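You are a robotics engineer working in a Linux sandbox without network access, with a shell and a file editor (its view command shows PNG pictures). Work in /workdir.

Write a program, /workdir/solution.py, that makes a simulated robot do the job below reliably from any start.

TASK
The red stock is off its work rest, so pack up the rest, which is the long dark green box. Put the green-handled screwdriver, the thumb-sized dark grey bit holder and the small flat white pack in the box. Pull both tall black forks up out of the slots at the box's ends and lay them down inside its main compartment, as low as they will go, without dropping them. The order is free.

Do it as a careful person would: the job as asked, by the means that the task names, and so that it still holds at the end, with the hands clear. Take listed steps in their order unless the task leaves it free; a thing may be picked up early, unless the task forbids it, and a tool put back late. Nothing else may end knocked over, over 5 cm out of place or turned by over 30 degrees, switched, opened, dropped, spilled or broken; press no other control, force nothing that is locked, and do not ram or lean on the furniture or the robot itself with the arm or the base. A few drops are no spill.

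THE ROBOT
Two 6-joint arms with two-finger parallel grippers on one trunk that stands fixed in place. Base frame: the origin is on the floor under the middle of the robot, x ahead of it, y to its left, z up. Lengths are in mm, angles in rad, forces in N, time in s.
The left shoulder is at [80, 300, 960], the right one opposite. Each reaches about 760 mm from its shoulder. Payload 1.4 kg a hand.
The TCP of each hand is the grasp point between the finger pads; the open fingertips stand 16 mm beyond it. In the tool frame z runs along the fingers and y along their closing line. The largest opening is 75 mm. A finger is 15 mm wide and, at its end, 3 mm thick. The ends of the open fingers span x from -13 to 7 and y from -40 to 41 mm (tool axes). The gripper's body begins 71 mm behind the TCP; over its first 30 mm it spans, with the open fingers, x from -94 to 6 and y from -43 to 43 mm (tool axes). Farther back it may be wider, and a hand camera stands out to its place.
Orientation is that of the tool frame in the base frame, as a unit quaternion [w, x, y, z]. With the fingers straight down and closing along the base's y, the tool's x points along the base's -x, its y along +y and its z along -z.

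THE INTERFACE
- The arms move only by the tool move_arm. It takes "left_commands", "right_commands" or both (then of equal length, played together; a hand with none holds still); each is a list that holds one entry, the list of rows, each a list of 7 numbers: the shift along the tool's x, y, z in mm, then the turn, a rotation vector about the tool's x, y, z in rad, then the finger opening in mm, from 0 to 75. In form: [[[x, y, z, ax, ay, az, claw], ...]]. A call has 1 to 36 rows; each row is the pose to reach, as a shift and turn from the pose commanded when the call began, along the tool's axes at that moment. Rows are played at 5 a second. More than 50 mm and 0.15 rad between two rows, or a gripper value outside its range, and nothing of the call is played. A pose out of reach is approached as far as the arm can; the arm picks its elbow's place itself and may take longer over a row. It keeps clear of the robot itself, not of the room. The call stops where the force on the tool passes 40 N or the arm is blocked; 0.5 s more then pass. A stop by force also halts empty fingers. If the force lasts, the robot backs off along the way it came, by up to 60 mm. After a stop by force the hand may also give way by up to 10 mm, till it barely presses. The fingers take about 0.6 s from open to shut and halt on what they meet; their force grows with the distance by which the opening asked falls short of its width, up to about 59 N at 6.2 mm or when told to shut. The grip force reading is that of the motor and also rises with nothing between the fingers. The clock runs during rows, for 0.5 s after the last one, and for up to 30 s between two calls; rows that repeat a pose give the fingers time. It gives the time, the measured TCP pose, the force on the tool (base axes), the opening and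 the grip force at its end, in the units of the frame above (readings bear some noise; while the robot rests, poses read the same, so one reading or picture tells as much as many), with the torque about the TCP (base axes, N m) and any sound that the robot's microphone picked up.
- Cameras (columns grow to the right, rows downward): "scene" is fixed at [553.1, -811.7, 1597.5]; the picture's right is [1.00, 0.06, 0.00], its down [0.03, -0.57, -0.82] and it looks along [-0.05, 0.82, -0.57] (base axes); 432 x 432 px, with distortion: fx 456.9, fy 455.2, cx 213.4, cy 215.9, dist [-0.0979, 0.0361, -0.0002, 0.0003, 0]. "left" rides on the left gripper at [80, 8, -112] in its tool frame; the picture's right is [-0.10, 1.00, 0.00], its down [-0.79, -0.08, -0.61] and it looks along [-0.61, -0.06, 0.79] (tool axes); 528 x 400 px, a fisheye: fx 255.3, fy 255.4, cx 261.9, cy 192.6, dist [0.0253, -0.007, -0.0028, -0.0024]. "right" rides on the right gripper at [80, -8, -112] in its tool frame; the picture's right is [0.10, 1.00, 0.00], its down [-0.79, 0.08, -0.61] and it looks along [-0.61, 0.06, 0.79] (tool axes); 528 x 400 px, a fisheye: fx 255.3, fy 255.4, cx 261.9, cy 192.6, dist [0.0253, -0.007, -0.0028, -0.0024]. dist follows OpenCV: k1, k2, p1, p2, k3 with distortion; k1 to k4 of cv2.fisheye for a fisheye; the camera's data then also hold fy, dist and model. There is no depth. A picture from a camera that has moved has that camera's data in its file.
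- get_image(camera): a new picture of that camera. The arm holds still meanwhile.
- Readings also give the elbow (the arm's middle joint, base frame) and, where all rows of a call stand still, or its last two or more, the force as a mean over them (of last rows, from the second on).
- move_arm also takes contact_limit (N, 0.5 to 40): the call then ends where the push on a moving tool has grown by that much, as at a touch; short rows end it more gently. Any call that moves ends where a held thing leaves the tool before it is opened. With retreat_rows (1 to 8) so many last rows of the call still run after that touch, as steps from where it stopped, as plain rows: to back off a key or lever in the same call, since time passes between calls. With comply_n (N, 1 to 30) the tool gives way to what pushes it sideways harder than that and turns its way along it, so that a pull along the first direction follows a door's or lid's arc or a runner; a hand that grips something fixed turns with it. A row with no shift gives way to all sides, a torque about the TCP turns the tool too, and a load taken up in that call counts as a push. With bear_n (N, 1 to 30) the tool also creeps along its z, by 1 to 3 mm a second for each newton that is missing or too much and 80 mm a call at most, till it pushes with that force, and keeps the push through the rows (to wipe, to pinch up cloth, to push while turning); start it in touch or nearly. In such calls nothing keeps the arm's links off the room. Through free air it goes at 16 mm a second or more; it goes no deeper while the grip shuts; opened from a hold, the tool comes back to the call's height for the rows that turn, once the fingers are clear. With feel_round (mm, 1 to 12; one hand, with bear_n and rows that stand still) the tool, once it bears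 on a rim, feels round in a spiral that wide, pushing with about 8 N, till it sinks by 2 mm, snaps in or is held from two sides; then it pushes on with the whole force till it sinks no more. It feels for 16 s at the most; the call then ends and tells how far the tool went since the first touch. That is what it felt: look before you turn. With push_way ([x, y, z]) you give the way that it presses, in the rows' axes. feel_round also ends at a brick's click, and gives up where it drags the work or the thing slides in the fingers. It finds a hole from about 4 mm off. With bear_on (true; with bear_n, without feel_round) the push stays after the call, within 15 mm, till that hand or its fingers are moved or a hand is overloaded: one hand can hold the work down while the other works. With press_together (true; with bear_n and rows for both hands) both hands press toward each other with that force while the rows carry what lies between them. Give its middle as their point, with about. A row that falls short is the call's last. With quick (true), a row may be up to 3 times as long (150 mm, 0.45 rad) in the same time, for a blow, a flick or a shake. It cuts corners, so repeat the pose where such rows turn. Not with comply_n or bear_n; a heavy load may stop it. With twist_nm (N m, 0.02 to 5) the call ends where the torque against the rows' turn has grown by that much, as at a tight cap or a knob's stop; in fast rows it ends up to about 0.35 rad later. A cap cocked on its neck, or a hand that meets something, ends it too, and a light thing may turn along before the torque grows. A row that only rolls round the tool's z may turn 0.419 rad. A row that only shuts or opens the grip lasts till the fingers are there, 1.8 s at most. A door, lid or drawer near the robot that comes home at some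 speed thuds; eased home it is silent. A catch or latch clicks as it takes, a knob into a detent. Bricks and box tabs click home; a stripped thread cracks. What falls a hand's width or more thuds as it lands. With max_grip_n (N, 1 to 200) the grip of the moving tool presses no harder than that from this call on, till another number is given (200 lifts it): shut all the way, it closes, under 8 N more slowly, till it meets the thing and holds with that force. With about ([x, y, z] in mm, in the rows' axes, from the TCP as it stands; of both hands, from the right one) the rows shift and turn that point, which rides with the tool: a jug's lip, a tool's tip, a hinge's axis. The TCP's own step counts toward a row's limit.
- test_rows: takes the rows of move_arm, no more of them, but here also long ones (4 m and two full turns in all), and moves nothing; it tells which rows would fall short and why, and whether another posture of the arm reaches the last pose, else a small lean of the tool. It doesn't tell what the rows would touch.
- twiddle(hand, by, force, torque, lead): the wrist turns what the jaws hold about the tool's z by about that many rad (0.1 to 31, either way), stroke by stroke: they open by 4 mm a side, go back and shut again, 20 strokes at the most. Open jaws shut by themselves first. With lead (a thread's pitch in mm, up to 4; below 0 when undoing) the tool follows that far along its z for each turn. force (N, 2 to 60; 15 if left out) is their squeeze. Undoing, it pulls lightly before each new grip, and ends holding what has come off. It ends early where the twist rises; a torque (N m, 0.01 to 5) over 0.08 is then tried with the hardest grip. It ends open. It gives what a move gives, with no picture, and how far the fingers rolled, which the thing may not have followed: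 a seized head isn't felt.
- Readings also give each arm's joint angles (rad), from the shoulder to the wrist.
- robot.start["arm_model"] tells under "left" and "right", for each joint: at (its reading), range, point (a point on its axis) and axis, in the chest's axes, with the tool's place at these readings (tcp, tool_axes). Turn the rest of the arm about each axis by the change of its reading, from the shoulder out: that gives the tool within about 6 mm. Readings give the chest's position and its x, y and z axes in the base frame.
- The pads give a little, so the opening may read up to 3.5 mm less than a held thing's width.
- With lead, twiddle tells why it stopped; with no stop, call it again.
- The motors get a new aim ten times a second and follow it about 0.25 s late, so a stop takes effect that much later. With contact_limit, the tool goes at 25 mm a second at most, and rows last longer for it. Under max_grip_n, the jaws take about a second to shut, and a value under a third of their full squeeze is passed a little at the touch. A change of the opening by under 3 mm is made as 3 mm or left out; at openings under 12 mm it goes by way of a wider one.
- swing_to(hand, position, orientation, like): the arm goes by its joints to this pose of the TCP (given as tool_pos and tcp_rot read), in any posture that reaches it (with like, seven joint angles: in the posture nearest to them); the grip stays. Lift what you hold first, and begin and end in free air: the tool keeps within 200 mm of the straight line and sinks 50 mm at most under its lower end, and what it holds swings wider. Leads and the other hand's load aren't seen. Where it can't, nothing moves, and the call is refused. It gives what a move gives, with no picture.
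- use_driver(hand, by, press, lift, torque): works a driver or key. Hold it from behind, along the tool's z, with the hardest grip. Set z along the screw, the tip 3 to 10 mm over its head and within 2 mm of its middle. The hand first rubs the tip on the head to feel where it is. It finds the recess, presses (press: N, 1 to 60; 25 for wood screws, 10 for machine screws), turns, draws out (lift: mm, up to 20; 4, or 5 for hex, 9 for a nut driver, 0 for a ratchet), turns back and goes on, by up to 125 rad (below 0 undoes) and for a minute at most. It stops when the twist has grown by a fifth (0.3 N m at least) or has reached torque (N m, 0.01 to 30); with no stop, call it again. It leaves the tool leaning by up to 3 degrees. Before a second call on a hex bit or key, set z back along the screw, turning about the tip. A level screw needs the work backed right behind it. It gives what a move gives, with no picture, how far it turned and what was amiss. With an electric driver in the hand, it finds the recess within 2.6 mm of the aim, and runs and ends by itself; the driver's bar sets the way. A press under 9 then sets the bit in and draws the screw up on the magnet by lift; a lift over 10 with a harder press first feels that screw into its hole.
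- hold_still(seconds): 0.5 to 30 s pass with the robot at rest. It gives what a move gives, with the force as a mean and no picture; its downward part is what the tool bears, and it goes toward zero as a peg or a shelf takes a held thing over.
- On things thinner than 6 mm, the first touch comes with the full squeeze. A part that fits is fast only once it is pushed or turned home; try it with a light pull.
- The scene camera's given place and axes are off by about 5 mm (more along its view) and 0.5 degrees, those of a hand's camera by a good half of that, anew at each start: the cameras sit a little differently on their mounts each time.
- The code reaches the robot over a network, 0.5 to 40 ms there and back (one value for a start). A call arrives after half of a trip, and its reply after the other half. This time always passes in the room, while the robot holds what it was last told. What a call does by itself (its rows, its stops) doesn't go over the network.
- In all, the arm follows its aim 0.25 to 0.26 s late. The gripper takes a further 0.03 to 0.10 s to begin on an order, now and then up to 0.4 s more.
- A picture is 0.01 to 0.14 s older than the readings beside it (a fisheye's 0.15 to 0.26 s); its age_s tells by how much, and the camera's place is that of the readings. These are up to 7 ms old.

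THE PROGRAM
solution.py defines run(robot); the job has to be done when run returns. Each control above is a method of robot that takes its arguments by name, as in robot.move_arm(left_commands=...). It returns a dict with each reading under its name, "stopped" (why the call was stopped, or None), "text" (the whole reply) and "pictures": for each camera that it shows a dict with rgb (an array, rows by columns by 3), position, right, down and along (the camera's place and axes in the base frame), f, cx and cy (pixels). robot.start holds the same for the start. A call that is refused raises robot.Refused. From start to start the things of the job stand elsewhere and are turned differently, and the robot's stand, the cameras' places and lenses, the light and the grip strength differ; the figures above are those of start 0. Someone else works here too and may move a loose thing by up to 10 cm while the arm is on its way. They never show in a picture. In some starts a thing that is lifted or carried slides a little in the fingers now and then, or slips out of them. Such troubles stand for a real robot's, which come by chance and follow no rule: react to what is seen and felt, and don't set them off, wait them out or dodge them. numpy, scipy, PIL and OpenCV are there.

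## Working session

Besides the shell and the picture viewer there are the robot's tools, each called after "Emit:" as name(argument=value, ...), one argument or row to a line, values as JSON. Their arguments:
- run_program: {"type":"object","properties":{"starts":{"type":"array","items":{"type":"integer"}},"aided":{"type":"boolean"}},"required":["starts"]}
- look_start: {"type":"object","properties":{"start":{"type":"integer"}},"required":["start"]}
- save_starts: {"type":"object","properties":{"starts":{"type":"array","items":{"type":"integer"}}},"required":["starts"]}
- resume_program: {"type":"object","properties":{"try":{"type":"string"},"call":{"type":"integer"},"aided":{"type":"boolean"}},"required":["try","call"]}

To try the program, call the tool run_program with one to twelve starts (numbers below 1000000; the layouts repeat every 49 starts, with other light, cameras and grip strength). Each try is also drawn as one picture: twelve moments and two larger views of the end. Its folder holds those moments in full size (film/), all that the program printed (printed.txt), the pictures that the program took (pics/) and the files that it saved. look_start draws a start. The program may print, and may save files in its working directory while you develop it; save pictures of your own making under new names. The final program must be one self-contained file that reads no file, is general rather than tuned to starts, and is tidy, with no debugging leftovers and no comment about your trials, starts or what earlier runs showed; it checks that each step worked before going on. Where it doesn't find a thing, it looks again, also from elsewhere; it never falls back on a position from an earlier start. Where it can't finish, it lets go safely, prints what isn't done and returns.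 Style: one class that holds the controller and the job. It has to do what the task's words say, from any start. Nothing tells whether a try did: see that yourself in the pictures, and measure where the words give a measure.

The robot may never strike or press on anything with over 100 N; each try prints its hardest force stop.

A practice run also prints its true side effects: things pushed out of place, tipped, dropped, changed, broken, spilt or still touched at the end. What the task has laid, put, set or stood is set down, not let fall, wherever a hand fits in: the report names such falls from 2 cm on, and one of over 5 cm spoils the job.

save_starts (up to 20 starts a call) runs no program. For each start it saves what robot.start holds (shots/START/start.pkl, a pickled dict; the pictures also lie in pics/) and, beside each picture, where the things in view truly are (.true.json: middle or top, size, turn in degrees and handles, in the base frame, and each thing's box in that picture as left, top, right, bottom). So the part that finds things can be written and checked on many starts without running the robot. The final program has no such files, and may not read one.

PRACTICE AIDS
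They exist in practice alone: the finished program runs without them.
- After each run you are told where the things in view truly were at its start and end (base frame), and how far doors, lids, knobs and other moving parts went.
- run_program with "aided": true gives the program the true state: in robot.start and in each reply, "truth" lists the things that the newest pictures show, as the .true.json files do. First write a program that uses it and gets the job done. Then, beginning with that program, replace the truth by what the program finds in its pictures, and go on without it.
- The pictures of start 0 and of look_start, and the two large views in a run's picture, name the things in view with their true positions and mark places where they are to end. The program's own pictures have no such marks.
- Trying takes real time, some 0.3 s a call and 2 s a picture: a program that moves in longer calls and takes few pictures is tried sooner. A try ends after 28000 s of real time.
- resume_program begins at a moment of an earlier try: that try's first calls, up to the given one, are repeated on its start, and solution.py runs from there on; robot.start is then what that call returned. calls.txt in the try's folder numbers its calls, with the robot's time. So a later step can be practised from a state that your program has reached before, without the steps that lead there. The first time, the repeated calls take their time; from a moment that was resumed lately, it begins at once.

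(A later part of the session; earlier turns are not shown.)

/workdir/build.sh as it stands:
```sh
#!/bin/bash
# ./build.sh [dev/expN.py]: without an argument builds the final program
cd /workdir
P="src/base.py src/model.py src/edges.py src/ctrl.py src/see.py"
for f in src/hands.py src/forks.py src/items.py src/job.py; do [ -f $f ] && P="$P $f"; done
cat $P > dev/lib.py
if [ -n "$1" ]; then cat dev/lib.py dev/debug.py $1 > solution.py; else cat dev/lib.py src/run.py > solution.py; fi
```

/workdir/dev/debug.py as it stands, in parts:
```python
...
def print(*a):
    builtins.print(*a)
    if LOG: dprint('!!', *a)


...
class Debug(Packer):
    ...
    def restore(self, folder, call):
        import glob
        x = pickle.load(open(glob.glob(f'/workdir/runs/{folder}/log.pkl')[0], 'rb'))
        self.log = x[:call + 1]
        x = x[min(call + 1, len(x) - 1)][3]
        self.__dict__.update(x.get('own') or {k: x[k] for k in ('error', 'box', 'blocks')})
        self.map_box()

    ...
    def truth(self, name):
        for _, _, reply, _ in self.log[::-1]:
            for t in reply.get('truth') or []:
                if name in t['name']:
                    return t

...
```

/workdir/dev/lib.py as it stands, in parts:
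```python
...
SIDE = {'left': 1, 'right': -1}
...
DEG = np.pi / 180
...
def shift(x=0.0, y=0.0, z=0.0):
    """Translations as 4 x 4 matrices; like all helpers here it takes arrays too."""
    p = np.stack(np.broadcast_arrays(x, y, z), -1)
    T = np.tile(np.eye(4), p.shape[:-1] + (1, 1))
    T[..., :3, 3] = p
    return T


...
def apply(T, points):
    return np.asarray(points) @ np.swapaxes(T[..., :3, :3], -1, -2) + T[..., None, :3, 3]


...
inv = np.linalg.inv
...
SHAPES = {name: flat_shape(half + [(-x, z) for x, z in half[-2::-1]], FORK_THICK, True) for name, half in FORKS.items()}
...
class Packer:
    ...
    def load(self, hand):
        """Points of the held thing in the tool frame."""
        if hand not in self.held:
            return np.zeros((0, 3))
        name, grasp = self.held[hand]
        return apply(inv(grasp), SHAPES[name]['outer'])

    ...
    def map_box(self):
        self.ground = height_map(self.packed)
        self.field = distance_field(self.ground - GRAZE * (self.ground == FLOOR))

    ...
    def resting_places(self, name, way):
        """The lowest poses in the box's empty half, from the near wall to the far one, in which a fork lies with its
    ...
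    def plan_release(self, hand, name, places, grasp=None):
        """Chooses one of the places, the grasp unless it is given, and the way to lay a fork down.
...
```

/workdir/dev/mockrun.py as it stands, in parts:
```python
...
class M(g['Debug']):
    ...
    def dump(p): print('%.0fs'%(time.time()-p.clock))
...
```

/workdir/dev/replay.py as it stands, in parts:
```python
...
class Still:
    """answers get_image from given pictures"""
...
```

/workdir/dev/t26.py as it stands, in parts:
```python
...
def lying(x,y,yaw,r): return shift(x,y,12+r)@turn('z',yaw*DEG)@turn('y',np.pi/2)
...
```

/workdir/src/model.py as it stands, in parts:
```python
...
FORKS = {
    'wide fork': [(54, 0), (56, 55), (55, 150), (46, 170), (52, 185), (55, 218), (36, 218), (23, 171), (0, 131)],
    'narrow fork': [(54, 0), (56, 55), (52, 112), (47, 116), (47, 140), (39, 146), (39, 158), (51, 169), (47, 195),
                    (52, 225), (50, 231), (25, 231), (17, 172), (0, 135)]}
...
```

```bash
cd /workdir; cat dev/mock.py dev/t26.py dev/t35.py dev/t58.py; cat dev/common.py; cat runs/017_start104/printed.txt | head -40; ls runs/017_start104
```

```text
"""kinematic stand-in for the robot: checks rows, plays them exactly"""
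import sys; sys.path.insert(0,'/workdir/dev')
from lib import *
from common import load
class Mock:
    class Refused(Exception): pass
    def __init__(s,n):
        d,T=load(n); s.start=dict(d,truth=list(T.values())); s.st={k:v for k,v in d.items() if k!='pictures'}
    def reply(s): return dict(s.st,stopped=None,text='time')
    def hold_still(s,**k): return s.reply()
    def get_image(s,camera): return dict(pictures={camera:s.start['pictures'][camera]},text='taken')
    def move_arm(s,**k):
        h='left' if 'left_commands' in k else 'right'; R=np.array(k[h+'_commands'][0]); assert len(R)<=36
        T=fk(SIDE[h],np.array(s.st[h+'_joint angles'])[JOINTS])@from_twist(np.r_[np.zeros((1,6)),R[:,:6]])
        d=to_twist(inv(T[:-1])@T[1:]); assert np.linalg.norm(d[:,:3],axis=1).max()<50 and np.linalg.norm(d[:,3:],axis=1).max()<.15,d
        q=ik(SIDE[h],T); assert (q>RANGE[:,0]-.01).all() and (q<RANGE[:,1]+.01).all() and (q[:,2]>BEND).all(),q/DEG
        s.st[h+'_joint angles']=list(np.insert(q[-1],2,0)); s.st[h+'_grip_width']=max(R[-1,6],20); return s.reply()
if __name__=='__main__':
    g={}; exec(compile(open('/workdir/solution.py').read(),'/workdir/solution.py','exec'),g)
    import os; os.chdir('/tmp')
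    for n in sys.argv[1:]: g['run'](Mock(int(n)))
from replay import *
import sys
def lying(x,y,yaw,r): return shift(x,y,12+r)@turn('z',yaw*DEG)@turn('y',np.pi/2)
def truepose(name,T):
    t=T[{'screwdriver':'green hex driver','bit holder':'grey bit holder','pack':'white patch pack'}[name]]; c=t['centre']
    if name=='screwdriver': return shift(c[0]+31,c[1],912.5)@turn('y',-np.pi/2)
    return shift(c[0],c[1],900)@turn('z',(t['yaw']+90)*DEG)@SHAPES[name]['lies'][0][0]
def desc(T): z=T[:3,2]; return '%s axis az %4.0f el %3.0f'%(np.round(T[:3,3]),np.arctan2(z[1],z[0])/DEG,np.arcsin(z[2]*.999)/DEG)
if __name__=='__main__':
  for n in [14,11,9,0,3,37][int(sys.argv[1])::2]:
    d,T=load(n); p=Packer(Still(d)); p.box=shift(*T['green range box']['centre'][:2],900)
    p.packed={'degreaser':lying(24.8,1.6,26,26),'oil can':lying(0,112.5,-93,30.5)}; p.map_box()
    wide=shift(20,-110,52)@turn('x',15*DEG)@turn('x',-np.pi/2)@shift(z=-100)
    p.spared={'wide fork':wide}
    for name in sys.argv[2:]:
        if name!='screwdriver':
            p.packed.update({'wide fork':wide,'narrow fork':shift(-8,0,28)@wide}); p.spared={}; p.standing={}; p.map_box()
        pose=truepose(name,T)
        for hand in SIDE:
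            t=time.time(); P=p.plan_item(hand,name,pose); X=P['X']; A=pose@P['grasp']; B=p.box@P['rest']@P['grasp']
            print(n,p.box[:2,3],name[:4],hand[0],'%4.0f'%P['value'],'along %3.0f depth %1.0f fall %2.0f w %2.0f'%(X[2],X[3],X[9],P['width']),desc(P['rest']),'pick tilt %2.0f place tilt %2.0f'%(np.arccos(-A[2,2])/DEG,np.arccos(-B[2,2])/DEG),'room',np.round(p.room(hand,B,P['width']+14)),'%.0fs'%(time.time()-t),flush=True)
from replay import *
import sys
class P(Packer):
    def note(s,*a): print('    ',*a)
def setup(run,ids):
    L=log(run); Q={p['i']:p for p in pics(run)}
    p=P(Still(L[0][2])); p.__dict__.update(L[ids[-1]+1][3]['own']); p.map_box()
    return p,[viewof(p,Q[i]) for i in ids],Q
if __name__=='__main__':
  ims=[]
  for run,ids in (('14:14',(50,53,56)),('14:14',(201,205,209)),('14:11',(50,54,57))):
    p,views,Q=setup(run,ids); print(run,ids,p.box[:3,3])
    print({t['name']:np.array(t['centre'])-p.box[:3,3] for t in Q[ids[0]]['truth'] if any(k in t['name'] for k in ('hex driver','bit holder','patch pack'))})
    others=[]; im=[None]*3
    for name in STOWING:
        t=time.time(); pose=p.find_item(name,views,others); print(name,None if pose is None else twist(inv(p.box)@pose),'%.1fs'%(time.time()-t))
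        if pose is not None:
            others.append(bounds(name,pose))
            a,e=max(SHAPES[name]['lies'],key=lambda l:l[0][2,:3]@pose[2,:3])
            im=[overlay(p,v,pose@inv(a),e,2,i) for v,i in zip(views,im)]
    ims+=[i[:800] for i in im[1:]]
  save('a',cv2.resize(sheet(ims,2),None,fx=.7,fy=.7,interpolation=cv2.INTER_AREA))
from t42 import *
for run in sys.argv[1:]:
    L=log(run); own=L[-1][3]['own']; T={}
    for n,k,r,x in L:
        for t in r.get('truth') or []: T[t['name']]=t
    b=np.array(T['green range box']['centre'])*[1,1,0]+[0,0,900]; print(run)
    for n,tn in (('wide fork','wide rest fork'),('narrow fork','narrow rest fork')):
        if n not in own['packed']: continue
        P=own['packed'][n]; c,h=bounds(n,P); t=T[tn]; pts=apply(P,SHAPES[n]['outer'])
        print('   %s plan c'%n[:4],c[:3,3].round(),'az %4.0f pitch %3.0f roll %3.0f z %3.0f-%3.0f'%(np.arctan2(P[0,2],P[1,2])/DEG,np.arcsin(P[2,2])/DEG,np.arcsin(P[2,0])/DEG,pts[:,2].min(),pts[:,2].max()),'| true',np.array(t['centre'])-b,{k:t[k] for k in t if k in('yaw','tilt','foot_top_z')})
    print('   cans',[(np.array(T[n]['centre'])-b,T[n]['yaw']) for n in T if 'can' in n and ('degreas' in n or 'oil' in n)])
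import pickle, json, glob, os, numpy as np, cv2
def starts():
    return sorted(int(os.path.basename(p)) for p in glob.glob('/workdir/shots/*') if os.path.exists(p+'/start.pkl'))
def load(s):
    d=pickle.load(open(f'/workdir/shots/{s}/start.pkl','rb'))
    T={}
    for c in ['scene','left','right']:
        for t in json.load(open(f'/workdir/shots/{s}/pics/000_{c}.true.json'))['things']:
            T.setdefault(t['name'],t)
    return d,T
def save(name,rgb):
    cv2.imwrite(f'/workdir/view/{name}.png',np.ascontiguousarray(rgb[...,::-1]))
def up(rgb,k):
    return cv2.resize(rgb,None,fx=k,fy=k,interpolation=cv2.INTER_CUBIC)
def sheet(ims,n):
    h=max(i.shape[0] for i in ims); w=max(i.shape[1] for i in ims)
    rows=(len(ims)+n-1)//n
    o=np.zeros((rows*h,n*w,3),np.uint8)
    for k,i in enumerate(ims):
        o[k//n*h:k//n*h+i.shape[0],k%n*w:k%n*w+i.shape[1]]=i
    return o
def label(im,t):
    im=np.ascontiguousarray(im).copy()
    cv2.putText(im,str(t),(5,20),0,0.6,(255,255,0),2); return im
def rundir(n):
    n,_,s=str(n).partition(':'); return sorted(glob.glob(f'/workdir/runs/{int(n):03d}_'+(f'start{s}' if s else '*')))[0]
def log(n): return pickle.load(open(rundir(n)+'/log.pkl','rb'))
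def pics(n):
    L=pickle.load(open(rundir(n)+'/log.pkl','rb')); o=[]
    for i,(name,k,r,x) in enumerate(L):
        if name=='get_image':
            c=k['camera']; p=dict(r['pictures'][c]); p.update(i=i,cam=c,state=x['last'],truth=r.get('truth')); o.append(p)
    return o
def gam(im,g=0.6): return (255*(im/255.)**g).astype(np.uint8)
def grid(im,x0,y0,sx,sy,step=20):
    im=np.ascontiguousarray(im).copy()
    for x in range(-1000,1400,step):
        u=int(round((x-x0)/sx))
        if 0<=u<im.shape[1]: im[::4,u]=(255,0,0); cv2.putText(im,str(x),(u+1,10),0,0.35,(255,255,0))
        u=int(round((x-y0)/sy))
        if 0<=u<im.shape[0]: im[u,::4]=(255,0,0); cv2.putText(im,str(x),(0,u-1),0,0.35,(255,255,0))
    return im
All is packed.
tops [[912.0, 995.0], [923.0, 1019.0]] 1758 s real
calls.txt
debug.txt
film
film.png
log.pkl
notes.pkl
pics
printed.txt
solution.py
```

```bash
cd /workdir; cat > dev/exp6.py <<'EOF'


RESUME = None


def run(robot):
    p = Debug(robot)
    try:
        if robot.start['time'] > 1:
            p.restore(*RESUME)
            p.survey = lambda: None
        p.run()
    except Exception:
        print(traceback.format_exc()[-700:])
    builtins.print('tops', [(p.truth(n) or {}).get('foot_top_z') for n in ('wide rest', 'narrow rest')], '%.0f s real' % (time.time() - p.clock))
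    p.dump()
EOF
./build.sh dev/exp6.py
cat > dev/t59.py <<'EOF'
"""fork plans with the degreaser slid along its axis"""
from t26 import *
class P(Packer):
    def note(s,*a): pass
def describe(name,plan):
    R=plan['rest']; pts=apply(R,SHAPES[name]['outer']); last=inv(plan['touch']); 
    return '%s %s c %s az %4.0f pitch %3.0f roll %3.0f top %3.0f value %4.0f excess %3.0f'%(name[:4],plan['hand'][0],apply(R,[[0,0,100]])[0].round(),np.arctan2(R[0,2],R[1,2])/DEG,np.arcsin(R[2,2])/DEG,np.arcsin(R[2,0])/DEG,pts[:,2].max(),plan['value'],plan['excess'])
if __name__=='__main__':
  for slide in eval(sys.argv[1]):
    for n in eval(sys.argv[2]):
        d,T=load(n); p=P(Still(d)); p.box=shift(*T['green range box']['centre'][:2],900)
        p.packed={'degreaser':lying(24.8+slide*np.cos(26*DEG),1.6+slide*np.sin(26*DEG),26,26),'oil can':lying(0,112.5,-93,30.5)}; p.map_box()
        print('slide',slide,'box',p.box[:2,3],flush=True)
        for name in FORKS:
            ways=[p.resting_places(name,w) for w in (1,-1)]
            print('    costs',[w[1].round() for w in ways])
            ways=[w for w in ways if len(w[1]) and w[1].min()<min(q[1].min(initial=200) for q in ways)+20]
            plans=[max((p.plan_release(h,name,w) for w in ways),key=lambda x:x['value']) for h in SIDE]
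            for pl in plans: print('   ',describe(name,pl),flush=True)
            p.packed[name]=max(plans,key=lambda x:x['value'])['rest']; del p.standing[name]; p.map_box()
EOF
cd dev; OMP_NUM_THREADS=1 nohup nice python t59.py "[0,20]" "[14,0,11,9,3,4,37]" > /tmp/t59.txt 2>&1 &
sleep 2; echo started
```

```text
started
```

Emit:
run_program(
  starts=[114,115,116,117,118,119,120,121,122,123,124,125],
)

```text
start 114: the program ran to its end; ended at 739 s after 339 calls; force stops 0; side effects: none; picture: runs/018_start114/film.png
truly, at the start (base frame, mm): green hex driver middle [421.0, 336.0, 911.0], turned -90.0 degrees; green range box middle [680.0, 160.0, 957.0], turned -90.0 degrees; grey bit holder middle [509.0, 219.0, 926.0], turned -42.0 degrees; white patch pack middle [498.0, 119.0, 925.0], turned 8.0 degrees; narrow rest fork middle [678.0, -100.0, 1065.0], turned -90.0 degrees; wide rest fork middle [678.0, 413.0, 1059.0], turned -90.0 degrees; yellow rag middle [490.0, 615.0, 946.0], its own corners [[479.0, 546.0, 933.0], [476.0, 665.0, 902.0], [509.0, 664.0, 901.0], [538.0, 588.0, 972.0]], 42% lying open; top tool unit drawer middle [612.0, 565.0, 779.0], slid to 0.0 (shut 0.0, open 475.0); right counter cupboard door middle [414.0, -332.0, 511.0], turned to 0.0 degrees (shut 0.0, open 108.0); steel parts tray middle [700.0, -320.0, 909.0], turned -94.0 degrees; red rifle stock middle [559.0, -692.0, 923.0], turned -90.0 degrees; barrelled rifle action middle [452.0, -797.0, 919.0], turned -90.0 degrees; second tool unit drawer middle [612.0, 565.0, 635.0], slid to 0.0 (shut 0.0, open 475.0); job card middle [672.0, 730.0, 900.0], its own corners [[631.0, 791.0, 900.0], [637.0, 665.0, 900.0], [713.0, 669.0, 900.0],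 [707.0, 795.0, 900.0]], 100% lying open
truly, at the end (base frame, mm): green hex driver middle [772.0, 66.0, 923.0], turned 3.0 degrees; green range box middle [680.0, 160.0, 957.0], turned -90.0 degrees; grey bit holder middle [616.0, 263.0, 938.0], turned -42.0 degrees; white patch pack middle [628.0, 194.0, 937.0], turned 90.0 degrees; narrow rest fork middle [732.0, 50.0, 970.0], turned 167.0 degrees; wide rest fork middle [707.0, 48.0, 955.0], turned -13.0 degrees; yellow rag middle [490.0, 615.0, 946.0], its own corners [[479.0, 546.0, 933.0], [476.0, 665.0, 902.0], [509.0, 664.0, 901.0], [538.0, 588.0, 972.0]], 42% lying open; bore solvent bottle middle [500.0, 600.0, 940.0], turned -90.0 degrees; barrelled rifle action middle [452.0, -797.0, 919.0], turned -90.0 degrees
truly, parts that move: top tool unit drawer slides from 0 (shut) to 475 (open) mm: 0 at the start, 0 to 0 on the way, 0 at the end; right counter cupboard door turns from 0 (shut) to 108 (open) degrees: 0 at the start, 0 to 0 on the way, 0 at the end; second tool unit drawer slides from 0 (shut) to 475 (open) mm: 0 at the start, 0 to 0 on the way, 0 at the end; oil spray button slides from 0 (shut) to 3 (open) mm: -0 at the start, -0 to -0 on the way, -0 at the end; left counter cupboard door turns from 0 (shut) to 108 (open) degrees: 0 at the start, 0 to 0 on the way, 0 at the end; ink pad lid turns from 0 (shut) to 150 (open) degrees: 150 at the start, 150 to 150 on the way, 150 at the end
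All is packed.
tops [None, None] 2008 s real

start 115: the program ran to its end; ended at 938 s after 427 calls; force stops 0; side effects: none; picture: runs/018_start115/film.png
truly, at the start (base frame, mm): green hex driver middle [421.0, 286.0, 911.0], turned -90.0 degrees; green range box middle [680.0, 110.0, 957.0], turned -90.0 degrees; grey bit holder middle [405.0, 211.0, 926.0], turned -53.0 degrees; white patch pack middle [422.0, -29.0, 925.0], turned -123.0 degrees; narrow rest fork middle [678.0, -150.0, 1065.0], turned -90.0 degrees; wide rest fork middle [678.0, 363.0, 1059.0], turned -90.0 degrees; yellow rag middle [490.0, 565.0, 946.0], its own corners [[479.0, 496.0, 933.0], [476.0, 615.0, 902.0], [509.0, 614.0, 901.0], [538.0, 538.0, 972.0]], 42% lying open; bore solvent bottle middle [500.0, 550.0, 940.0], turned -90.0 degrees; top tool unit drawer middle [612.0, 515.0, 779.0], slid to 0.0 (shut 0.0, open 475.0); right counter cupboard door middle [414.0, -382.0, 511.0], turned to 0.0 degrees (shut 0.0, open 108.0); steel parts tray middle [700.0, -370.0, 909.0], turned -94.0 degrees; job card middle [672.0, 680.0, 900.0], its own corners [[631.0, 741.0, 900.0], [637.0, 615.0, 900.0], [713.0, 619.0, 900.0], [707.0, 745.0, 900.0]], 100% lying open; second tool unit drawer middle [612.0, 515.0, 635.0], slid to 0.0 (shut 0.0, open 475.0)
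truly, at the end (base frame, mm): green hex driver middle [660.0, 29.0, 923.0], turned 18.0 degrees; green range box middle [680.0, 110.0, 957.0], turned -90.0 degrees; grey bit holder middle [626.0, 254.0, 938.0], turned 45.0 degrees; white patch pack middle [622.0, 211.0, 937.0], turned -90.0 degrees; narrow rest fork middle [738.0, -2.0, 972.0], turned 150.0 degrees; wide rest fork middle [709.0, -4.0, 953.0], turned -30.0 degrees; yellow rag middle [490.0, 565.0, 946.0], its own corners [[479.0, 496.0, 933.0], [476.0, 615.0, 902.0], [509.0, 614.0, 901.0], [538.0, 538.0, 972.0]], 42% lying open; bore solvent bottle middle [500.0, 550.0, 940.0], turned -90.0 degrees
truly, parts that move: top tool unit drawer slides from 0 (shut) to 475 (open) mm: 0 at the start, 0 to 0 on the way, 0 at the end; right counter cupboard door turns from 0 (shut) to 108 (open) degrees: 0 at the start, 0 to 0 on the way, 0 at the end; second tool unit drawer slides from 0 (shut) to 475 (open) mm: 0 at the start, 0 to 0 on the way, 0 at the end; oil spray button slides from 0 (shut) to 3 (open) mm: -0 at the start, -0 to -0 on the way, -0 at the end; left counter cupboard door turns from 0 (shut) to 108 (open) degrees: 0 at the start, 0 to 0 on the way, 0 at the end; ink pad lid turns from 0 (shut) to 150 (open) degrees: 150 at the start, 150 to 150 on the way, 150 at the end
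screwdriver: it is not to be seen on the bench
All is packed.
tops [None, None] 2322 s real

start 116: the program ran to its end; ended at 1051 s after 466 calls; force stops 0; side effects: none; picture: runs/018_start116/film.png
truly, at the start (base frame, mm): green hex driver middle [421.0, 286.0, 911.0], turned -90.0 degrees; green range box middle [680.0, 110.0, 957.0], turned -90.0 degrees; grey bit holder middle [410.0, 34.0, 926.0], turned -8.0 degrees; white patch pack middle [488.0, -178.0, 925.0], turned -32.0 degrees; narrow rest fork middle [678.0, -150.0, 1065.0], turned -90.0 degrees; wide rest fork middle [678.0, 363.0, 1059.0], turned -90.0 degrees; yellow rag middle [490.0, 565.0, 946.0], its own corners [[479.0, 496.0, 933.0], [476.0, 615.0, 902.0], [509.0, 614.0, 901.0], [538.0, 538.0, 972.0]], 42% lying open; bore solvent bottle middle [500.0, 550.0, 940.0], turned -90.0 degrees; top tool unit drawer middle [612.0, 515.0, 779.0], slid to 0.0 (shut 0.0, open 475.0); job card middle [672.0, 680.0, 900.0], its own corners [[631.0, 741.0, 900.0], [637.0, 615.0, 900.0], [713.0, 619.0, 900.0], [707.0, 745.0, 900.0]], 100% lying open; right counter cupboard door middle [414.0, -382.0, 511.0], turned to 0.0 degrees (shut 0.0, open 108.0); steel parts tray middle [700.0, -370.0, 909.0], turned -94.0 degrees; second tool unit drawer middle [612.0, 515.0, 635.0], slid to 0.0 (shut 0.0, open 475.0)
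truly, at the end (base frame, mm): green hex driver middle [673.0, 28.0, 923.0], turned -152.0 degrees; green range box middle [680.0, 110.0, 957.0], turned -90.0 degrees; grey bit holder middle [624.0, 258.0, 938.0], turned 105.0 degrees; white patch pack middle [616.0, 187.0, 937.0], turned 0.0 degrees; narrow rest fork middle [738.0, 7.0, 974.0], turned 155.0 degrees; wide rest fork middle [714.0, -8.0, 953.0], turned -25.0 degrees; yellow rag middle [490.0, 565.0, 946.0], its own corners [[479.0, 496.0, 933.0], [476.0, 615.0, 902.0], [509.0, 614.0, 901.0], [538.0, 538.0, 972.0]], 42% lying open; bore solvent bottle middle [500.0, 550.0, 940.0], turned -90.0 degrees
truly, parts that move: top tool unit drawer slides from 0 (shut) to 475 (open) mm: 0 at the start, 0 to 0 on the way, 0 at the end; right counter cupboard door turns from 0 (shut) to 108 (open) degrees: 0 at the start, 0 to 0 on the way, 0 at the end; second tool unit drawer slides from 0 (shut) to 475 (open) mm: 0 at the start, 0 to 0 on the way, 0 at the end; oil spray button slides from 0 (shut) to 3 (open) mm: -0 at the start, -0 to -0 on the way, -0 at the end; left counter cupboard door turns from 0 (shut) to 108 (open) degrees: 0 at the start, 0 to 0 on the way, 0 at the end
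screwdriver: it is not to be seen on the bench
pack: the hand does not get to it
All is packed.
tops [None, None] 2381 s real

start 117: the program ran to its end; ended at 747 s after 343 calls; force stops 0; side effects: none; picture: runs/018_start117/film.png
truly, at the start (base frame, mm): green hex driver middle [371.0, 236.0, 911.0], turned -90.0 degrees; green range box middle [630.0, 60.0, 957.0], turned -90.0 degrees; grey bit holder middle [442.0, 140.0, 926.0], turned -51.0 degrees; white patch pack middle [351.0, -209.0, 925.0], turned 4.0 degrees; narrow rest fork middle [628.0, -200.0, 1065.0], turned -90.0 degrees; wide rest fork middle [628.0, 313.0, 1059.0], turned -90.0 degrees; bore solvent bottle middle [450.0, 500.0, 940.0], turned -90.0 degrees; yellow rag middle [440.0, 515.0, 946.0], its own corners [[429.0, 446.0, 933.0], [426.0, 565.0, 902.0], [459.0, 564.0, 901.0], [488.0, 488.0, 972.0]], 42% lying open; gun oil spray can middle [634.0, 176.0, 942.0], turned -3.0 degrees; oil spray button middle [630.0, 96.0, 942.0], slid to -0.0 (shut 0.0, open 3.0); top tool unit drawer middle [562.0, 465.0, 779.0], slid to 0.0 (shut 0.0, open 475.0); barrelled rifle action middle [402.0, -897.0, 919.0], turned -90.0 degrees; red rifle stock middle [509.0, -792.0, 923.0], turned -90.0 degrees; white degreaser can middle [648.0, 57.0, 938.0], turned -64.0 degrees; flat black jag case middle [706.0, 191.0, 923.0], turned -90.0 degrees; steel parts tray middle [650.0, -420.0, 909.0], turned -94.0 degrees
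truly, at the end (base frame, mm): green range box middle [630.0, 60.0, 957.0], turned -90.0 degrees; grey bit holder middle [564.0, 171.0, 938.0], turned -50.0 degrees; white patch pack middle [580.0, 91.0, 937.0], turned 89.0 degrees; narrow rest fork middle [663.0, -56.0, 969.0], turned -31.0 degrees; wide rest fork middle [628.0, -59.0, 954.0], turned -31.0 degrees; yellow rag middle [440.0, 515.0, 946.0], its own corners [[429.0, 446.0, 933.0], [426.0, 565.0, 902.0], [459.0, 564.0, 901.0], [488.0, 488.0, 972.0]], 42% lying open; bore solvent bottle middle [450.0, 500.0, 940.0], turned -90.0 degrees
truly, parts that move: oil spray button slides from 0 (shut) to 3 (open) mm: -0 at the start, -0 to -0 on the way, -0 at the end; top tool unit drawer slides from 0 (shut) to 475 (open) mm: 0 at the start, 0 to 0 on the way, 0 at the end; second tool unit drawer slides from 0 (shut) to 475 (open) mm: 0 at the start, 0 to 0 on the way, 0 at the end
All is packed.
tops [None, None] 2065 s real

start 118: the program ran to its end; ended at 747 s after 339 calls; force stops 0; side effects: none; picture: runs/018_start118/film.png
truly, at the start (base frame, mm): green hex driver middle [421.0, 286.0, 911.0], turned -90.0 degrees; green range box middle [680.0, 110.0, 957.0], turned -90.0 degrees; grey bit holder middle [456.0, 87.0, 926.0], turned 155.0 degrees; white patch pack middle [497.0, -26.0, 925.0], turned -66.0 degrees; narrow rest fork middle [678.0, -150.0, 1065.0], turned -90.0 degrees; wide rest fork middle [678.0, 363.0, 1059.0], turned -90.0 degrees; yellow rag middle [490.0, 565.0, 946.0], its own corners [[479.0, 496.0, 933.0], [476.0, 615.0, 902.0], [509.0, 614.0, 901.0], [538.0, 538.0, 972.0]], 42% lying open; top tool unit drawer middle [612.0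, 515.0, 779.0], slid to 0.0 (shut 0.0, open 475.0); job card middle [672.0, 680.0, 900.0], its own corners [[631.0, 741.0, 900.0], [637.0, 615.0, 900.0], [713.0, 619.0, 900.0], [707.0, 745.0, 900.0]], 100% lying open; right counter cupboard door middle [414.0, -382.0, 511.0], turned to 0.0 degrees (shut 0.0, open 108.0); steel parts tray middle [700.0, -370.0, 909.0], turned -94.0 degrees; second tool unit drawer middle [612.0, 515.0, 635.0], slid to 0.0 (shut 0.0, open 475.0)
truly, at the end (base frame, mm): green hex driver middle [771.0, 14.0, 923.0], turned 1.0 degrees; green range box middle [680.0, 110.0, 957.0], turned -90.0 degrees; grey bit holder middle [605.0, 259.0, 938.0], turned 171.0 degrees; white patch pack middle [623.0, 145.0, 937.0], turned -90.0 degrees; narrow rest fork middle [729.0, -6.0, 968.0], turned 152.0 degrees; wide rest fork middle [692.0, -7.0, 954.0], turned -28.0 degrees; yellow rag middle [490.0, 565.0, 946.0], its own corners [[479.0, 496.0, 933.0], [476.0, 615.0, 902.0], [509.0, 614.0, 901.0], [538.0, 538.0, 972.0]], 42% lying open; bore solvent bottle middle [500.0, 550.0, 940.0], turned -90.0 degrees
truly, parts that move: top tool unit drawer slides from 0 (shut) to 475 (open) mm: 0 at the start, 0 to 0 on the way, 0 at the end; right counter cupboard door turns from 0 (shut) to 108 (open) degrees: 0 at the start, 0 to 0 on the way, 0 at the end; second tool unit drawer slides from 0 (shut) to 475 (open) mm: 0 at the start, 0 to 0 on the way, 0 at the end; oil spray button slides from 0 (shut) to 3 (open) mm: -0 at the start, -0 to -0 on the way, -0 at the end; left counter cupboard door turns from 0 (shut) to 108 (open) degrees: 0 at the start, 0 to 0 on the way, 0 at the end
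All is packed.
tops [None, None] 2027 s real

start 119: the program ran to its end; ended at 760 s after 343 calls; force stops 0; side effects: none; picture: runs/018_start119/film.png
truly, at the start (base frame, mm): green hex driver middle [371.0, 136.0, 911.0], turned -90.0 degrees; green range box middle [630.0, -40.0, 957.0], turned -90.0 degrees; grey bit holder middle [436.0, 15.0, 926.0], turned -50.0 degrees; white patch pack middle [444.0, -223.0, 925.0], turned 45.0 degrees; narrow rest fork middle [628.0, -300.0, 1065.0], turned -90.0 degrees; wide rest fork middle [628.0, 213.0, 1059.0], turned -90.0 degrees; yellow rag middle [440.0, 415.0, 946.0], its own corners [[429.0, 346.0, 933.0], [426.0, 465.0, 902.0], [459.0, 464.0, 901.0], [488.0, 388.0, 972.0]], 42% lying open; bore solvent bottle middle [450.0, 400.0, 940.0], turned -90.0 degrees; top tool unit drawer middle [562.0, 365.0, 779.0], slid to 0.0 (shut 0.0, open 475.0); gun oil spray can middle [634.0, 76.0, 942.0], turned -3.0 degrees; job card middle [622.0, 530.0, 900.0], its own corners [[581.0, 591.0, 900.0], [587.0, 465.0, 900.0], [663.0, 469.0, 900.0], [657.0, 595.0, 900.0]], 100% lying open; steel parts tray middle [650.0, -520.0, 909.0], turned -94.0 degrees; oil spray button middle [630.0, -4.0, 942.0], slid to -0.0 (shut 0.0, open 3.0)
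truly, at the end (base frame, mm): green hex driver middle [612.0, -176.0, 922.0], turned 137.0 degrees; green range box middle [630.0, -40.0, 957.0], turned -90.0 degrees; grey bit holder middle [559.0, 102.0, 938.0], turned -48.0 degrees; white patch pack middle [580.0, -7.0, 937.0], turned 93.0 degrees; narrow rest fork middle [627.0, -158.0, 978.0], turned -85.0 degrees; wide rest fork middle [655.0, -148.0, 954.0], turned -85.0 degrees; yellow rag middle [440.0, 415.0, 946.0], its own corners [[429.0, 346.0, 933.0], [426.0, 465.0, 902.0], [459.0, 464.0, 901.0], [488.0, 388.0, 972.0]], 42% lying open; bore solvent bottle middle [450.0, 400.0, 940.0], turned -90.0 degrees
truly, parts that move: top tool unit drawer slides from 0 (shut) to 475 (open) mm: 0 at the start, 0 to 0 on the way, 0 at the end; oil spray button slides from 0 (shut) to 3 (open) mm: -0 at the start, -0 to -0 on the way, -0 at the end; left counter cupboard door turns from 0 (shut) to 108 (open) degrees: 0 at the start, 0 to 0 on the way, 0 at the end
All is packed.
tops [None, None] 2081 s real

start 120: the program ran to its end; ended at 751 s after 344 calls; force stops 0; side effects: none; picture: runs/018_start120/film.png
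truly, at the start (base frame, mm): green hex driver middle [371.0, 136.0, 911.0], turned -90.0 degrees; green range box middle [630.0, -40.0, 957.0], turned -90.0 degrees; grey bit holder middle [452.0, -132.0, 926.0], turned -1.0 degrees; white patch pack middle [362.0, -141.0, 925.0], turned 106.0 degrees; narrow rest fork middle [628.0, -300.0, 1065.0], turned -90.0 degrees; wide rest fork middle [628.0, 213.0, 1059.0], turned -90.0 degrees; yellow rag middle [440.0, 415.0, 946.0], its own corners [[429.0, 346.0, 933.0], [426.0, 465.0, 902.0], [459.0, 464.0, 901.0], [488.0, 388.0, 972.0]], 42% lying open; bore solvent bottle middle [450.0, 400.0, 940.0], turned -90.0 degrees; top tool unit drawer middle [562.0, 365.0, 779.0], slid to 0.0 (shut 0.0, open 475.0); gun oil spray can middle [634.0, 76.0, 942.0], turned -3.0 degrees; job card middle [622.0, 530.0, 900.0], its own corners [[581.0, 591.0, 900.0], [587.0, 465.0, 900.0], [663.0, 469.0, 900.0], [657.0, 595.0, 900.0]], 100% lying open; steel parts tray middle [650.0, -520.0, 909.0], turned -94.0 degrees
truly, at the end (base frame, mm): green hex driver middle [590.0, -169.0, 923.0], turned 1.0 degrees; green range box middle [630.0, -40.0, 957.0], turned -90.0 degrees; grey bit holder middle [559.0, 86.0, 938.0], turned 10.0 degrees; white patch pack middle [567.0, 24.0, 937.0], turned -179.0 degrees; narrow rest fork middle [621.0, -156.0, 977.0], turned -98.0 degrees; wide rest fork middle [664.0, -155.0, 953.0], turned -98.0 degrees; yellow rag middle [440.0, 415.0, 946.0], its own corners [[429.0, 346.0, 933.0], [426.0, 465.0, 902.0], [459.0, 464.0, 901.0], [488.0, 388.0, 972.0]], 42% lying open; bore solvent bottle middle [450.0, 400.0, 940.0], turned -90.0 degrees
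truly, parts that move: top tool unit drawer slides from 0 (shut) to 475 (open) mm: 0 at the start, 0 to 0 on the way, 0 at the end; oil spray button slides from 0 (shut) to 3 (open) mm: -0 at the start, -0 to -0 on the way, -0 at the end; left counter cupboard door turns from 0 (shut) to 108 (open) degrees: 0 at the start, 0 to 0 on the way, 0 at the end; ink pad lid turns from 0 (shut) to 150 (open) degrees: 150 at the start, 150 to 150 on the way, 150 at the end
All is packed.
tops [None, None] 2043 s real

start 121: the program ran to its end; ended at 824 s after 365 calls; force stops 0; side effects: none; picture: runs/018_start121/film.png
truly, at the start (base frame, mm): green hex driver middle [421.0, 86.0, 911.0], turned -90.0 degrees; green range box middle [680.0, -90.0, 957.0], turned -90.0 degrees; grey bit holder middle [401.0, -87.0, 926.0], turned -20.0 degrees; white patch pack middle [404.0, -250.0, 925.0], turned 46.0 degrees; narrow rest fork middle [678.0, -350.0, 1065.0], turned -90.0 degrees; wide rest fork middle [678.0, 163.0, 1059.0], turned -90.0 degrees; yellow rag middle [490.0, 365.0, 946.0], its own corners [[479.0, 296.0, 933.0], [476.0, 415.0, 902.0], [509.0, 414.0, 901.0], [538.0, 338.0, 972.0]], 42% lying open; bore solvent bottle middle [500.0, 350.0, 940.0], turned -90.0 degrees; top tool unit drawer middle [612.0, 315.0, 779.0], slid to 0.0 (shut 0.0, open 475.0); second tool unit drawer middle [612.0, 315.0, 635.0], slid to 0.0 (shut 0.0, open 475.0); job card middle [672.0, 480.0, 900.0], its own corners [[631.0, 541.0, 900.0], [637.0, 415.0, 900.0], [713.0, 419.0, 900.0], [707.0, 545.0, 900.0]], 100% lying open; left counter cupboard door middle [414.0, -186.0, 511.0], turned to 0.0 degrees (shut 0.0, open 108.0); right counter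 cupboard door middle [414.0, -582.0, 511.0], turned to 0.0 degrees (shut 0.0, open 108.0); steel parts tray middle [700.0, -570.0, 909.0], turned -94.0 degrees
truly, at the end (base frame, mm): green hex driver middle [719.0, -220.0, 923.0], turned 123.0 degrees; green range box middle [680.0, -90.0, 957.0], turned -90.0 degrees; grey bit holder middle [618.0, -64.0, 938.0], turned 41.0 degrees; white patch pack middle [618.0, -17.0, 937.0], turned 96.0 degrees; narrow rest fork middle [737.0, -206.0, 972.0], turned -27.0 degrees; wide rest fork middle [680.0, -217.0, 965.0], turned 153.0 degrees; yellow rag middle [490.0, 365.0, 946.0], its own corners [[479.0, 296.0, 933.0], [476.0, 415.0, 902.0], [509.0, 414.0, 901.0], [538.0, 338.0, 972.0]], 42% lying open; bore solvent bottle middle [500.0, 350.0, 940.0], turned -90.0 degrees
truly, parts that move: top tool unit drawer slides from 0 (shut) to 475 (open) mm: 0 at the start, 0 to 0 on the way, 0 at the end; second tool unit drawer slides from 0 (shut) to 475 (open) mm: 0 at the start, 0 to 0 on the way, 0 at the end; left counter cupboard door turns from 0 (shut) to 108 (open) degrees: 0 at the start, 0 to 0 on the way, 0 at the end; right counter cupboard door turns from 0 (shut) to 108 (open) degrees: 0 at the start, 0 to 0 on the way, 0 at the end; oil spray button slides from 0 (shut) to 3 (open) mm: -0 at the start, -0 to -0 on the way, -0 at the end
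All is packed.
tops [None, None] 2173 s real

start 122: the program ran to its end; ended at 833 s after 362 calls; force stops 0; side effects: none; picture: runs/018_start122/film.png
truly, at the start (base frame, mm): green hex driver middle [421.0, 86.0, 911.0], turned -90.0 degrees; green range box middle [680.0, -90.0, 957.0], turned -90.0 degrees; grey bit holder middle [404.0, -171.0, 926.0], turned -142.0 degrees; white patch pack middle [435.0, -132.0, 925.0], turned 81.0 degrees; narrow rest fork middle [678.0, -350.0, 1065.0], turned -90.0 degrees; wide rest fork middle [678.0, 163.0, 1059.0], turned -90.0 degrees; yellow rag middle [490.0, 365.0, 946.0], its own corners [[479.0, 296.0, 933.0], [476.0, 415.0, 902.0], [509.0, 414.0, 901.0], [538.0, 338.0, 972.0]], 42% lying open; bore solvent bottle middle [500.0, 350.0, 940.0], turned -90.0 degrees; top tool unit drawer middle [612.0, 315.0, 779.0], slid to 0.0 (shut 0.0, open 475.0); second tool unit drawer middle [612.0, 315.0, 635.0], slid to 0.0 (shut 0.0, open 475.0); left counter cupboard door middle [414.0, -186.0, 511.0], turned to 0.0 degrees (shut 0.0, open 108.0); job card middle [672.0, 480.0, 900.0], its own corners [[631.0, 541.0, 900.0], [637.0, 415.0, 900.0], [713.0, 419.0, 900.0], [707.0, 545.0, 900.0]], 100% lying open; white degreaser can middle [698.0, -93.0, 938.0], turned -64.0 degrees
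truly, at the end (base frame, mm): green range box middle [680.0, -90.0, 957.0], turned -90.0 degrees; white patch pack middle [627.0, 56.0, 937.0], turned 87.0 degrees; narrow rest fork middle [704.0, -206.0, 980.0], turned -35.0 degrees; wide rest fork middle [724.0, -214.0, 949.0], turned -35.0 degrees; yellow rag middle [490.0, 365.0, 946.0], its own corners [[479.0, 296.0, 933.0], [476.0, 415.0, 902.0], [509.0, 414.0, 901.0], [538.0, 338.0, 972.0]], 42% lying open; bore solvent bottle middle [500.0, 350.0, 940.0], turned -90.0 degrees
truly, parts that move: top tool unit drawer slides from 0 (shut) to 475 (open) mm: 0 at the start, 0 to 0 on the way, 0 at the end; second tool unit drawer slides from 0 (shut) to 475 (open) mm: 0 at the start, 0 to 0 on the way, 0 at the end; left counter cupboard door turns from 0 (shut) to 108 (open) degrees: 0 at the start, 0 to 0 on the way, 0 at the end; oil spray button slides from 0 (shut) to 3 (open) mm: -0 at the start, -0 to -0 on the way, -0 at the end; ink pad lid turns from 0 (shut) to 150 (open) degrees: 150 at the start, 150 to 150 on the way, 150 at the end
All is packed.
tops [None, None] 2199 s real

start 123: the program ran to its end; ended at 744 s after 334 calls; force stops 0; side effects: none; picture: runs/018_start123/film.png
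truly, at the start (base frame, mm): green hex driver middle [421.0, 286.0, 911.0], turned -90.0 degrees; green range box middle [680.0, 110.0, 957.0], turned -90.0 degrees; grey bit holder middle [452.0, 70.0, 926.0], turned -52.0 degrees; white patch pack middle [490.0, -142.0, 925.0], turned 154.0 degrees; narrow rest fork middle [678.0, -150.0, 1065.0], turned -90.0 degrees; wide rest fork middle [678.0, 363.0, 1059.0], turned -90.0 degrees; yellow rag middle [490.0, 565.0, 946.0], its own corners [[479.0, 496.0, 933.0], [476.0, 615.0, 902.0], [509.0, 614.0, 901.0], [538.0, 538.0, 972.0]], 42% lying open; bore solvent bottle middle [500.0, 550.0, 940.0], turned -90.0 degrees; top tool unit drawer middle [612.0, 515.0, 779.0], slid to 0.0 (shut 0.0, open 475.0); right counter cupboard door middle [414.0, -382.0, 511.0], turned to 0.0 degrees (shut 0.0, open 108.0); job card middle [672.0, 680.0, 900.0], its own corners [[631.0, 741.0, 900.0], [637.0, 615.0, 900.0], [713.0, 619.0, 900.0], [707.0, 745.0, 900.0]], 100% lying open; steel parts tray middle [700.0, -370.0, 909.0], turned -94.0 degrees; second tool unit drawer middle [612.0, 515.0, 635.0], slid to 0.0 (shut 0.0, open 475.0)
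truly, at the end (base frame, mm): green hex driver middle [665.0, 34.0, 923.0], turned -141.0 degrees; green range box middle [680.0, 110.0, 957.0], turned -90.0 degrees; grey bit holder middle [623.0, 261.0, 938.0], turned -58.0 degrees; white patch pack middle [620.0, 182.0, 937.0], turned 179.0 degrees; narrow rest fork middle [737.0, -2.0, 966.0], turned 171.0 degrees; wide rest fork middle [709.0, 0.0, 955.0], turned -9.0 degrees; yellow rag middle [490.0, 565.0, 946.0], its own corners [[479.0, 496.0, 933.0], [476.0, 615.0, 902.0], [509.0, 614.0, 901.0], [538.0, 538.0, 972.0]], 42% lying open; bore solvent bottle middle [500.0, 550.0, 940.0], turned -90.0 degrees
truly, parts that move: top tool unit drawer slides from 0 (shut) to 475 (open) mm: 0 at the start, 0 to 0 on the way, 0 at the end; right counter cupboard door turns from 0 (shut) to 108 (open) degrees: 0 at the start, 0 to 0 on the way, 0 at the end; second tool unit drawer slides from 0 (shut) to 475 (open) mm: 0 at the start, 0 to 0 on the way, 0 at the end; oil spray button slides from 0 (shut) to 3 (open) mm: -0 at the start, -0 to -0 on the way, -0 at the end; left counter cupboard door turns from 0 (shut) to 108 (open) degrees: 0 at the start, 0 to 0 on the way, 0 at the end; ink pad lid turns from 0 (shut) to 150 (open) degrees: 150 at the start, 150 to 150 on the way, 150 at the end
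All is packed.
tops [None, None] 1979 s real

start 124: the program ran to its end; ended at 726 s after 338 calls; force stops 0; side effects: none; picture: runs/018_start124/film.png
truly, at the start (base frame, mm): green hex driver middle [421.0, 286.0, 911.0], turned -90.0 degrees; green range box middle [680.0, 110.0, 957.0], turned -90.0 degrees; grey bit holder middle [404.0, 42.0, 926.0], turned 86.0 degrees; white patch pack middle [454.0, 3.0, 925.0], turned -68.0 degrees; narrow rest fork middle [678.0, -150.0, 1065.0], turned -90.0 degrees; wide rest fork middle [678.0, 363.0, 1059.0], turned -90.0 degrees; yellow rag middle [490.0, 565.0, 946.0], its own corners [[479.0, 496.0, 933.0], [476.0, 615.0, 902.0], [509.0, 614.0, 901.0], [538.0, 538.0, 972.0]], 42% lying open; bore solvent bottle middle [500.0, 550.0, 940.0], turned -90.0 degrees; top tool unit drawer middle [612.0, 515.0, 779.0], slid to 0.0 (shut 0.0, open 475.0); right counter cupboard door middle [414.0, -382.0, 511.0], turned to 0.0 degrees (shut 0.0, open 108.0); job card middle [672.0, 680.0, 900.0], its own corners [[631.0, 741.0, 900.0], [637.0, 615.0, 900.0], [713.0, 619.0, 900.0], [707.0, 745.0, 900.0]], 100% lying open; steel parts tray middle [700.0, -370.0, 909.0], turned -94.0 degrees; second tool unit drawer middle [612.0, 515.0, 635.0], slid to 0.0 (shut 0.0, open 475.0)
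truly, at the end (base frame, mm): green hex driver middle [733.0, -21.0, 923.0], turned -40.0 degrees; green range box middle [680.0, 110.0, 957.0], turned -90.0 degrees; grey bit holder middle [618.0, 257.0, 938.0], turned 122.0 degrees; white patch pack middle [624.0, 141.0, 937.0], turned -90.0 degrees; narrow rest fork middle [703.0, -6.0, 978.0], turned 112.0 degrees; wide rest fork middle [701.0, -6.0, 953.0], turned -68.0 degrees; yellow rag middle [490.0, 565.0, 946.0], its own corners [[479.0, 496.0, 933.0], [476.0, 615.0, 902.0], [509.0, 614.0, 901.0], [538.0, 538.0, 972.0]], 42% lying open; bore solvent bottle middle [500.0, 550.0, 940.0], turned -90.0 degrees
truly, parts that move: top tool unit drawer slides from 0 (shut) to 475 (open) mm: 0 at the start, 0 to 0 on the way, 0 at the end; right counter cupboard door turns from 0 (shut) to 108 (open) degrees: 0 at the start, 0 to 0 on the way, 0 at the end; second tool unit drawer slides from 0 (shut) to 475 (open) mm: 0 at the start, 0 to 0 on the way, 0 at the end; oil spray button slides from 0 (shut) to 3 (open) mm: -0 at the start, -0 to -0 on the way, -0 at the end; left counter cupboard door turns from 0 (shut) to 108 (open) degrees: 0 at the start, 0 to 0 on the way, 0 at the end
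All is packed.
tops [None, None] 1942 s real

start 125: the program ran to its end; ended at 727 s after 337 calls; force stops 0; side effects: none; picture: runs/018_start125/film.png
truly, at the start (base frame, mm): green hex driver middle [421.0, 286.0, 911.0], turned -90.0 degrees; green range box middle [680.0, 110.0, 957.0], turned -90.0 degrees; grey bit holder middle [416.0, 29.0, 926.0], turned -170.0 degrees; white patch pack middle [521.0, -83.0, 925.0], turned -13.0 degrees; narrow rest fork middle [678.0, -150.0, 1065.0], turned -90.0 degrees; wide rest fork middle [678.0, 363.0, 1059.0], turned -90.0 degrees; yellow rag middle [490.0, 565.0, 946.0], its own corners [[479.0, 496.0, 933.0], [476.0, 615.0, 902.0], [509.0, 614.0, 901.0], [538.0, 538.0, 972.0]], 42% lying open; top tool unit drawer middle [612.0, 515.0, 779.0], slid to 0.0 (shut 0.0, open 475.0); right counter cupboard door middle [414.0, -382.0, 511.0], turned to 0.0 degrees (shut 0.0, open 108.0); job card middle [672.0, 680.0, 900.0], its own corners [[631.0, 741.0, 900.0], [637.0, 615.0, 900.0], [713.0, 619.0, 900.0], [707.0, 745.0, 900.0]], 100% lying open; steel parts tray middle [700.0, -370.0, 909.0], turned -94.0 degrees; second tool unit drawer middle [612.0, 515.0, 635.0], slid to 0.0 (shut 0.0, open 475.0)
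truly, at the end (base frame, mm): green range box middle [680.0, 110.0, 957.0], turned -90.0 degrees; grey bit holder middle [612.0, 256.0, 938.0], turned -153.0 degrees; white patch pack middle [621.0, 187.0, 937.0], turned 1.0 degrees; narrow rest fork middle [735.0, -13.0, 960.0], turned 157.0 degrees; wide rest fork middle [680.0, -11.0, 954.0], turned -23.0 degrees; yellow rag middle [490.0, 565.0, 946.0], its own corners [[479.0, 496.0, 933.0], [476.0, 615.0, 902.0], [509.0, 614.0, 901.0], [538.0, 538.0, 972.0]], 42% lying open; bore solvent bottle middle [500.0, 550.0, 940.0], turned -90.0 degrees
truly, parts that move: top tool unit drawer slides from 0 (shut) to 475 (open) mm: 0 at the start, 0 to 0 on the way, 0 at the end; right counter cupboard door turns from 0 (shut) to 108 (open) degrees: 0 at the start, 0 to 0 on the way, 0 at the end; second tool unit drawer slides from 0 (shut) to 475 (open) mm: 0 at the start, 0 to 0 on the way, 0 at the end; oil spray button slides from 0 (shut) to 3 (open) mm: -0 at the start, -0 to -0 on the way, -0 at the end; left counter cupboard door turns from 0 (shut) to 108 (open) degrees: 0 at the start, 0 to 0 on the way, 0 at the end
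All is packed.
tops [None, None] 2008 s real
```

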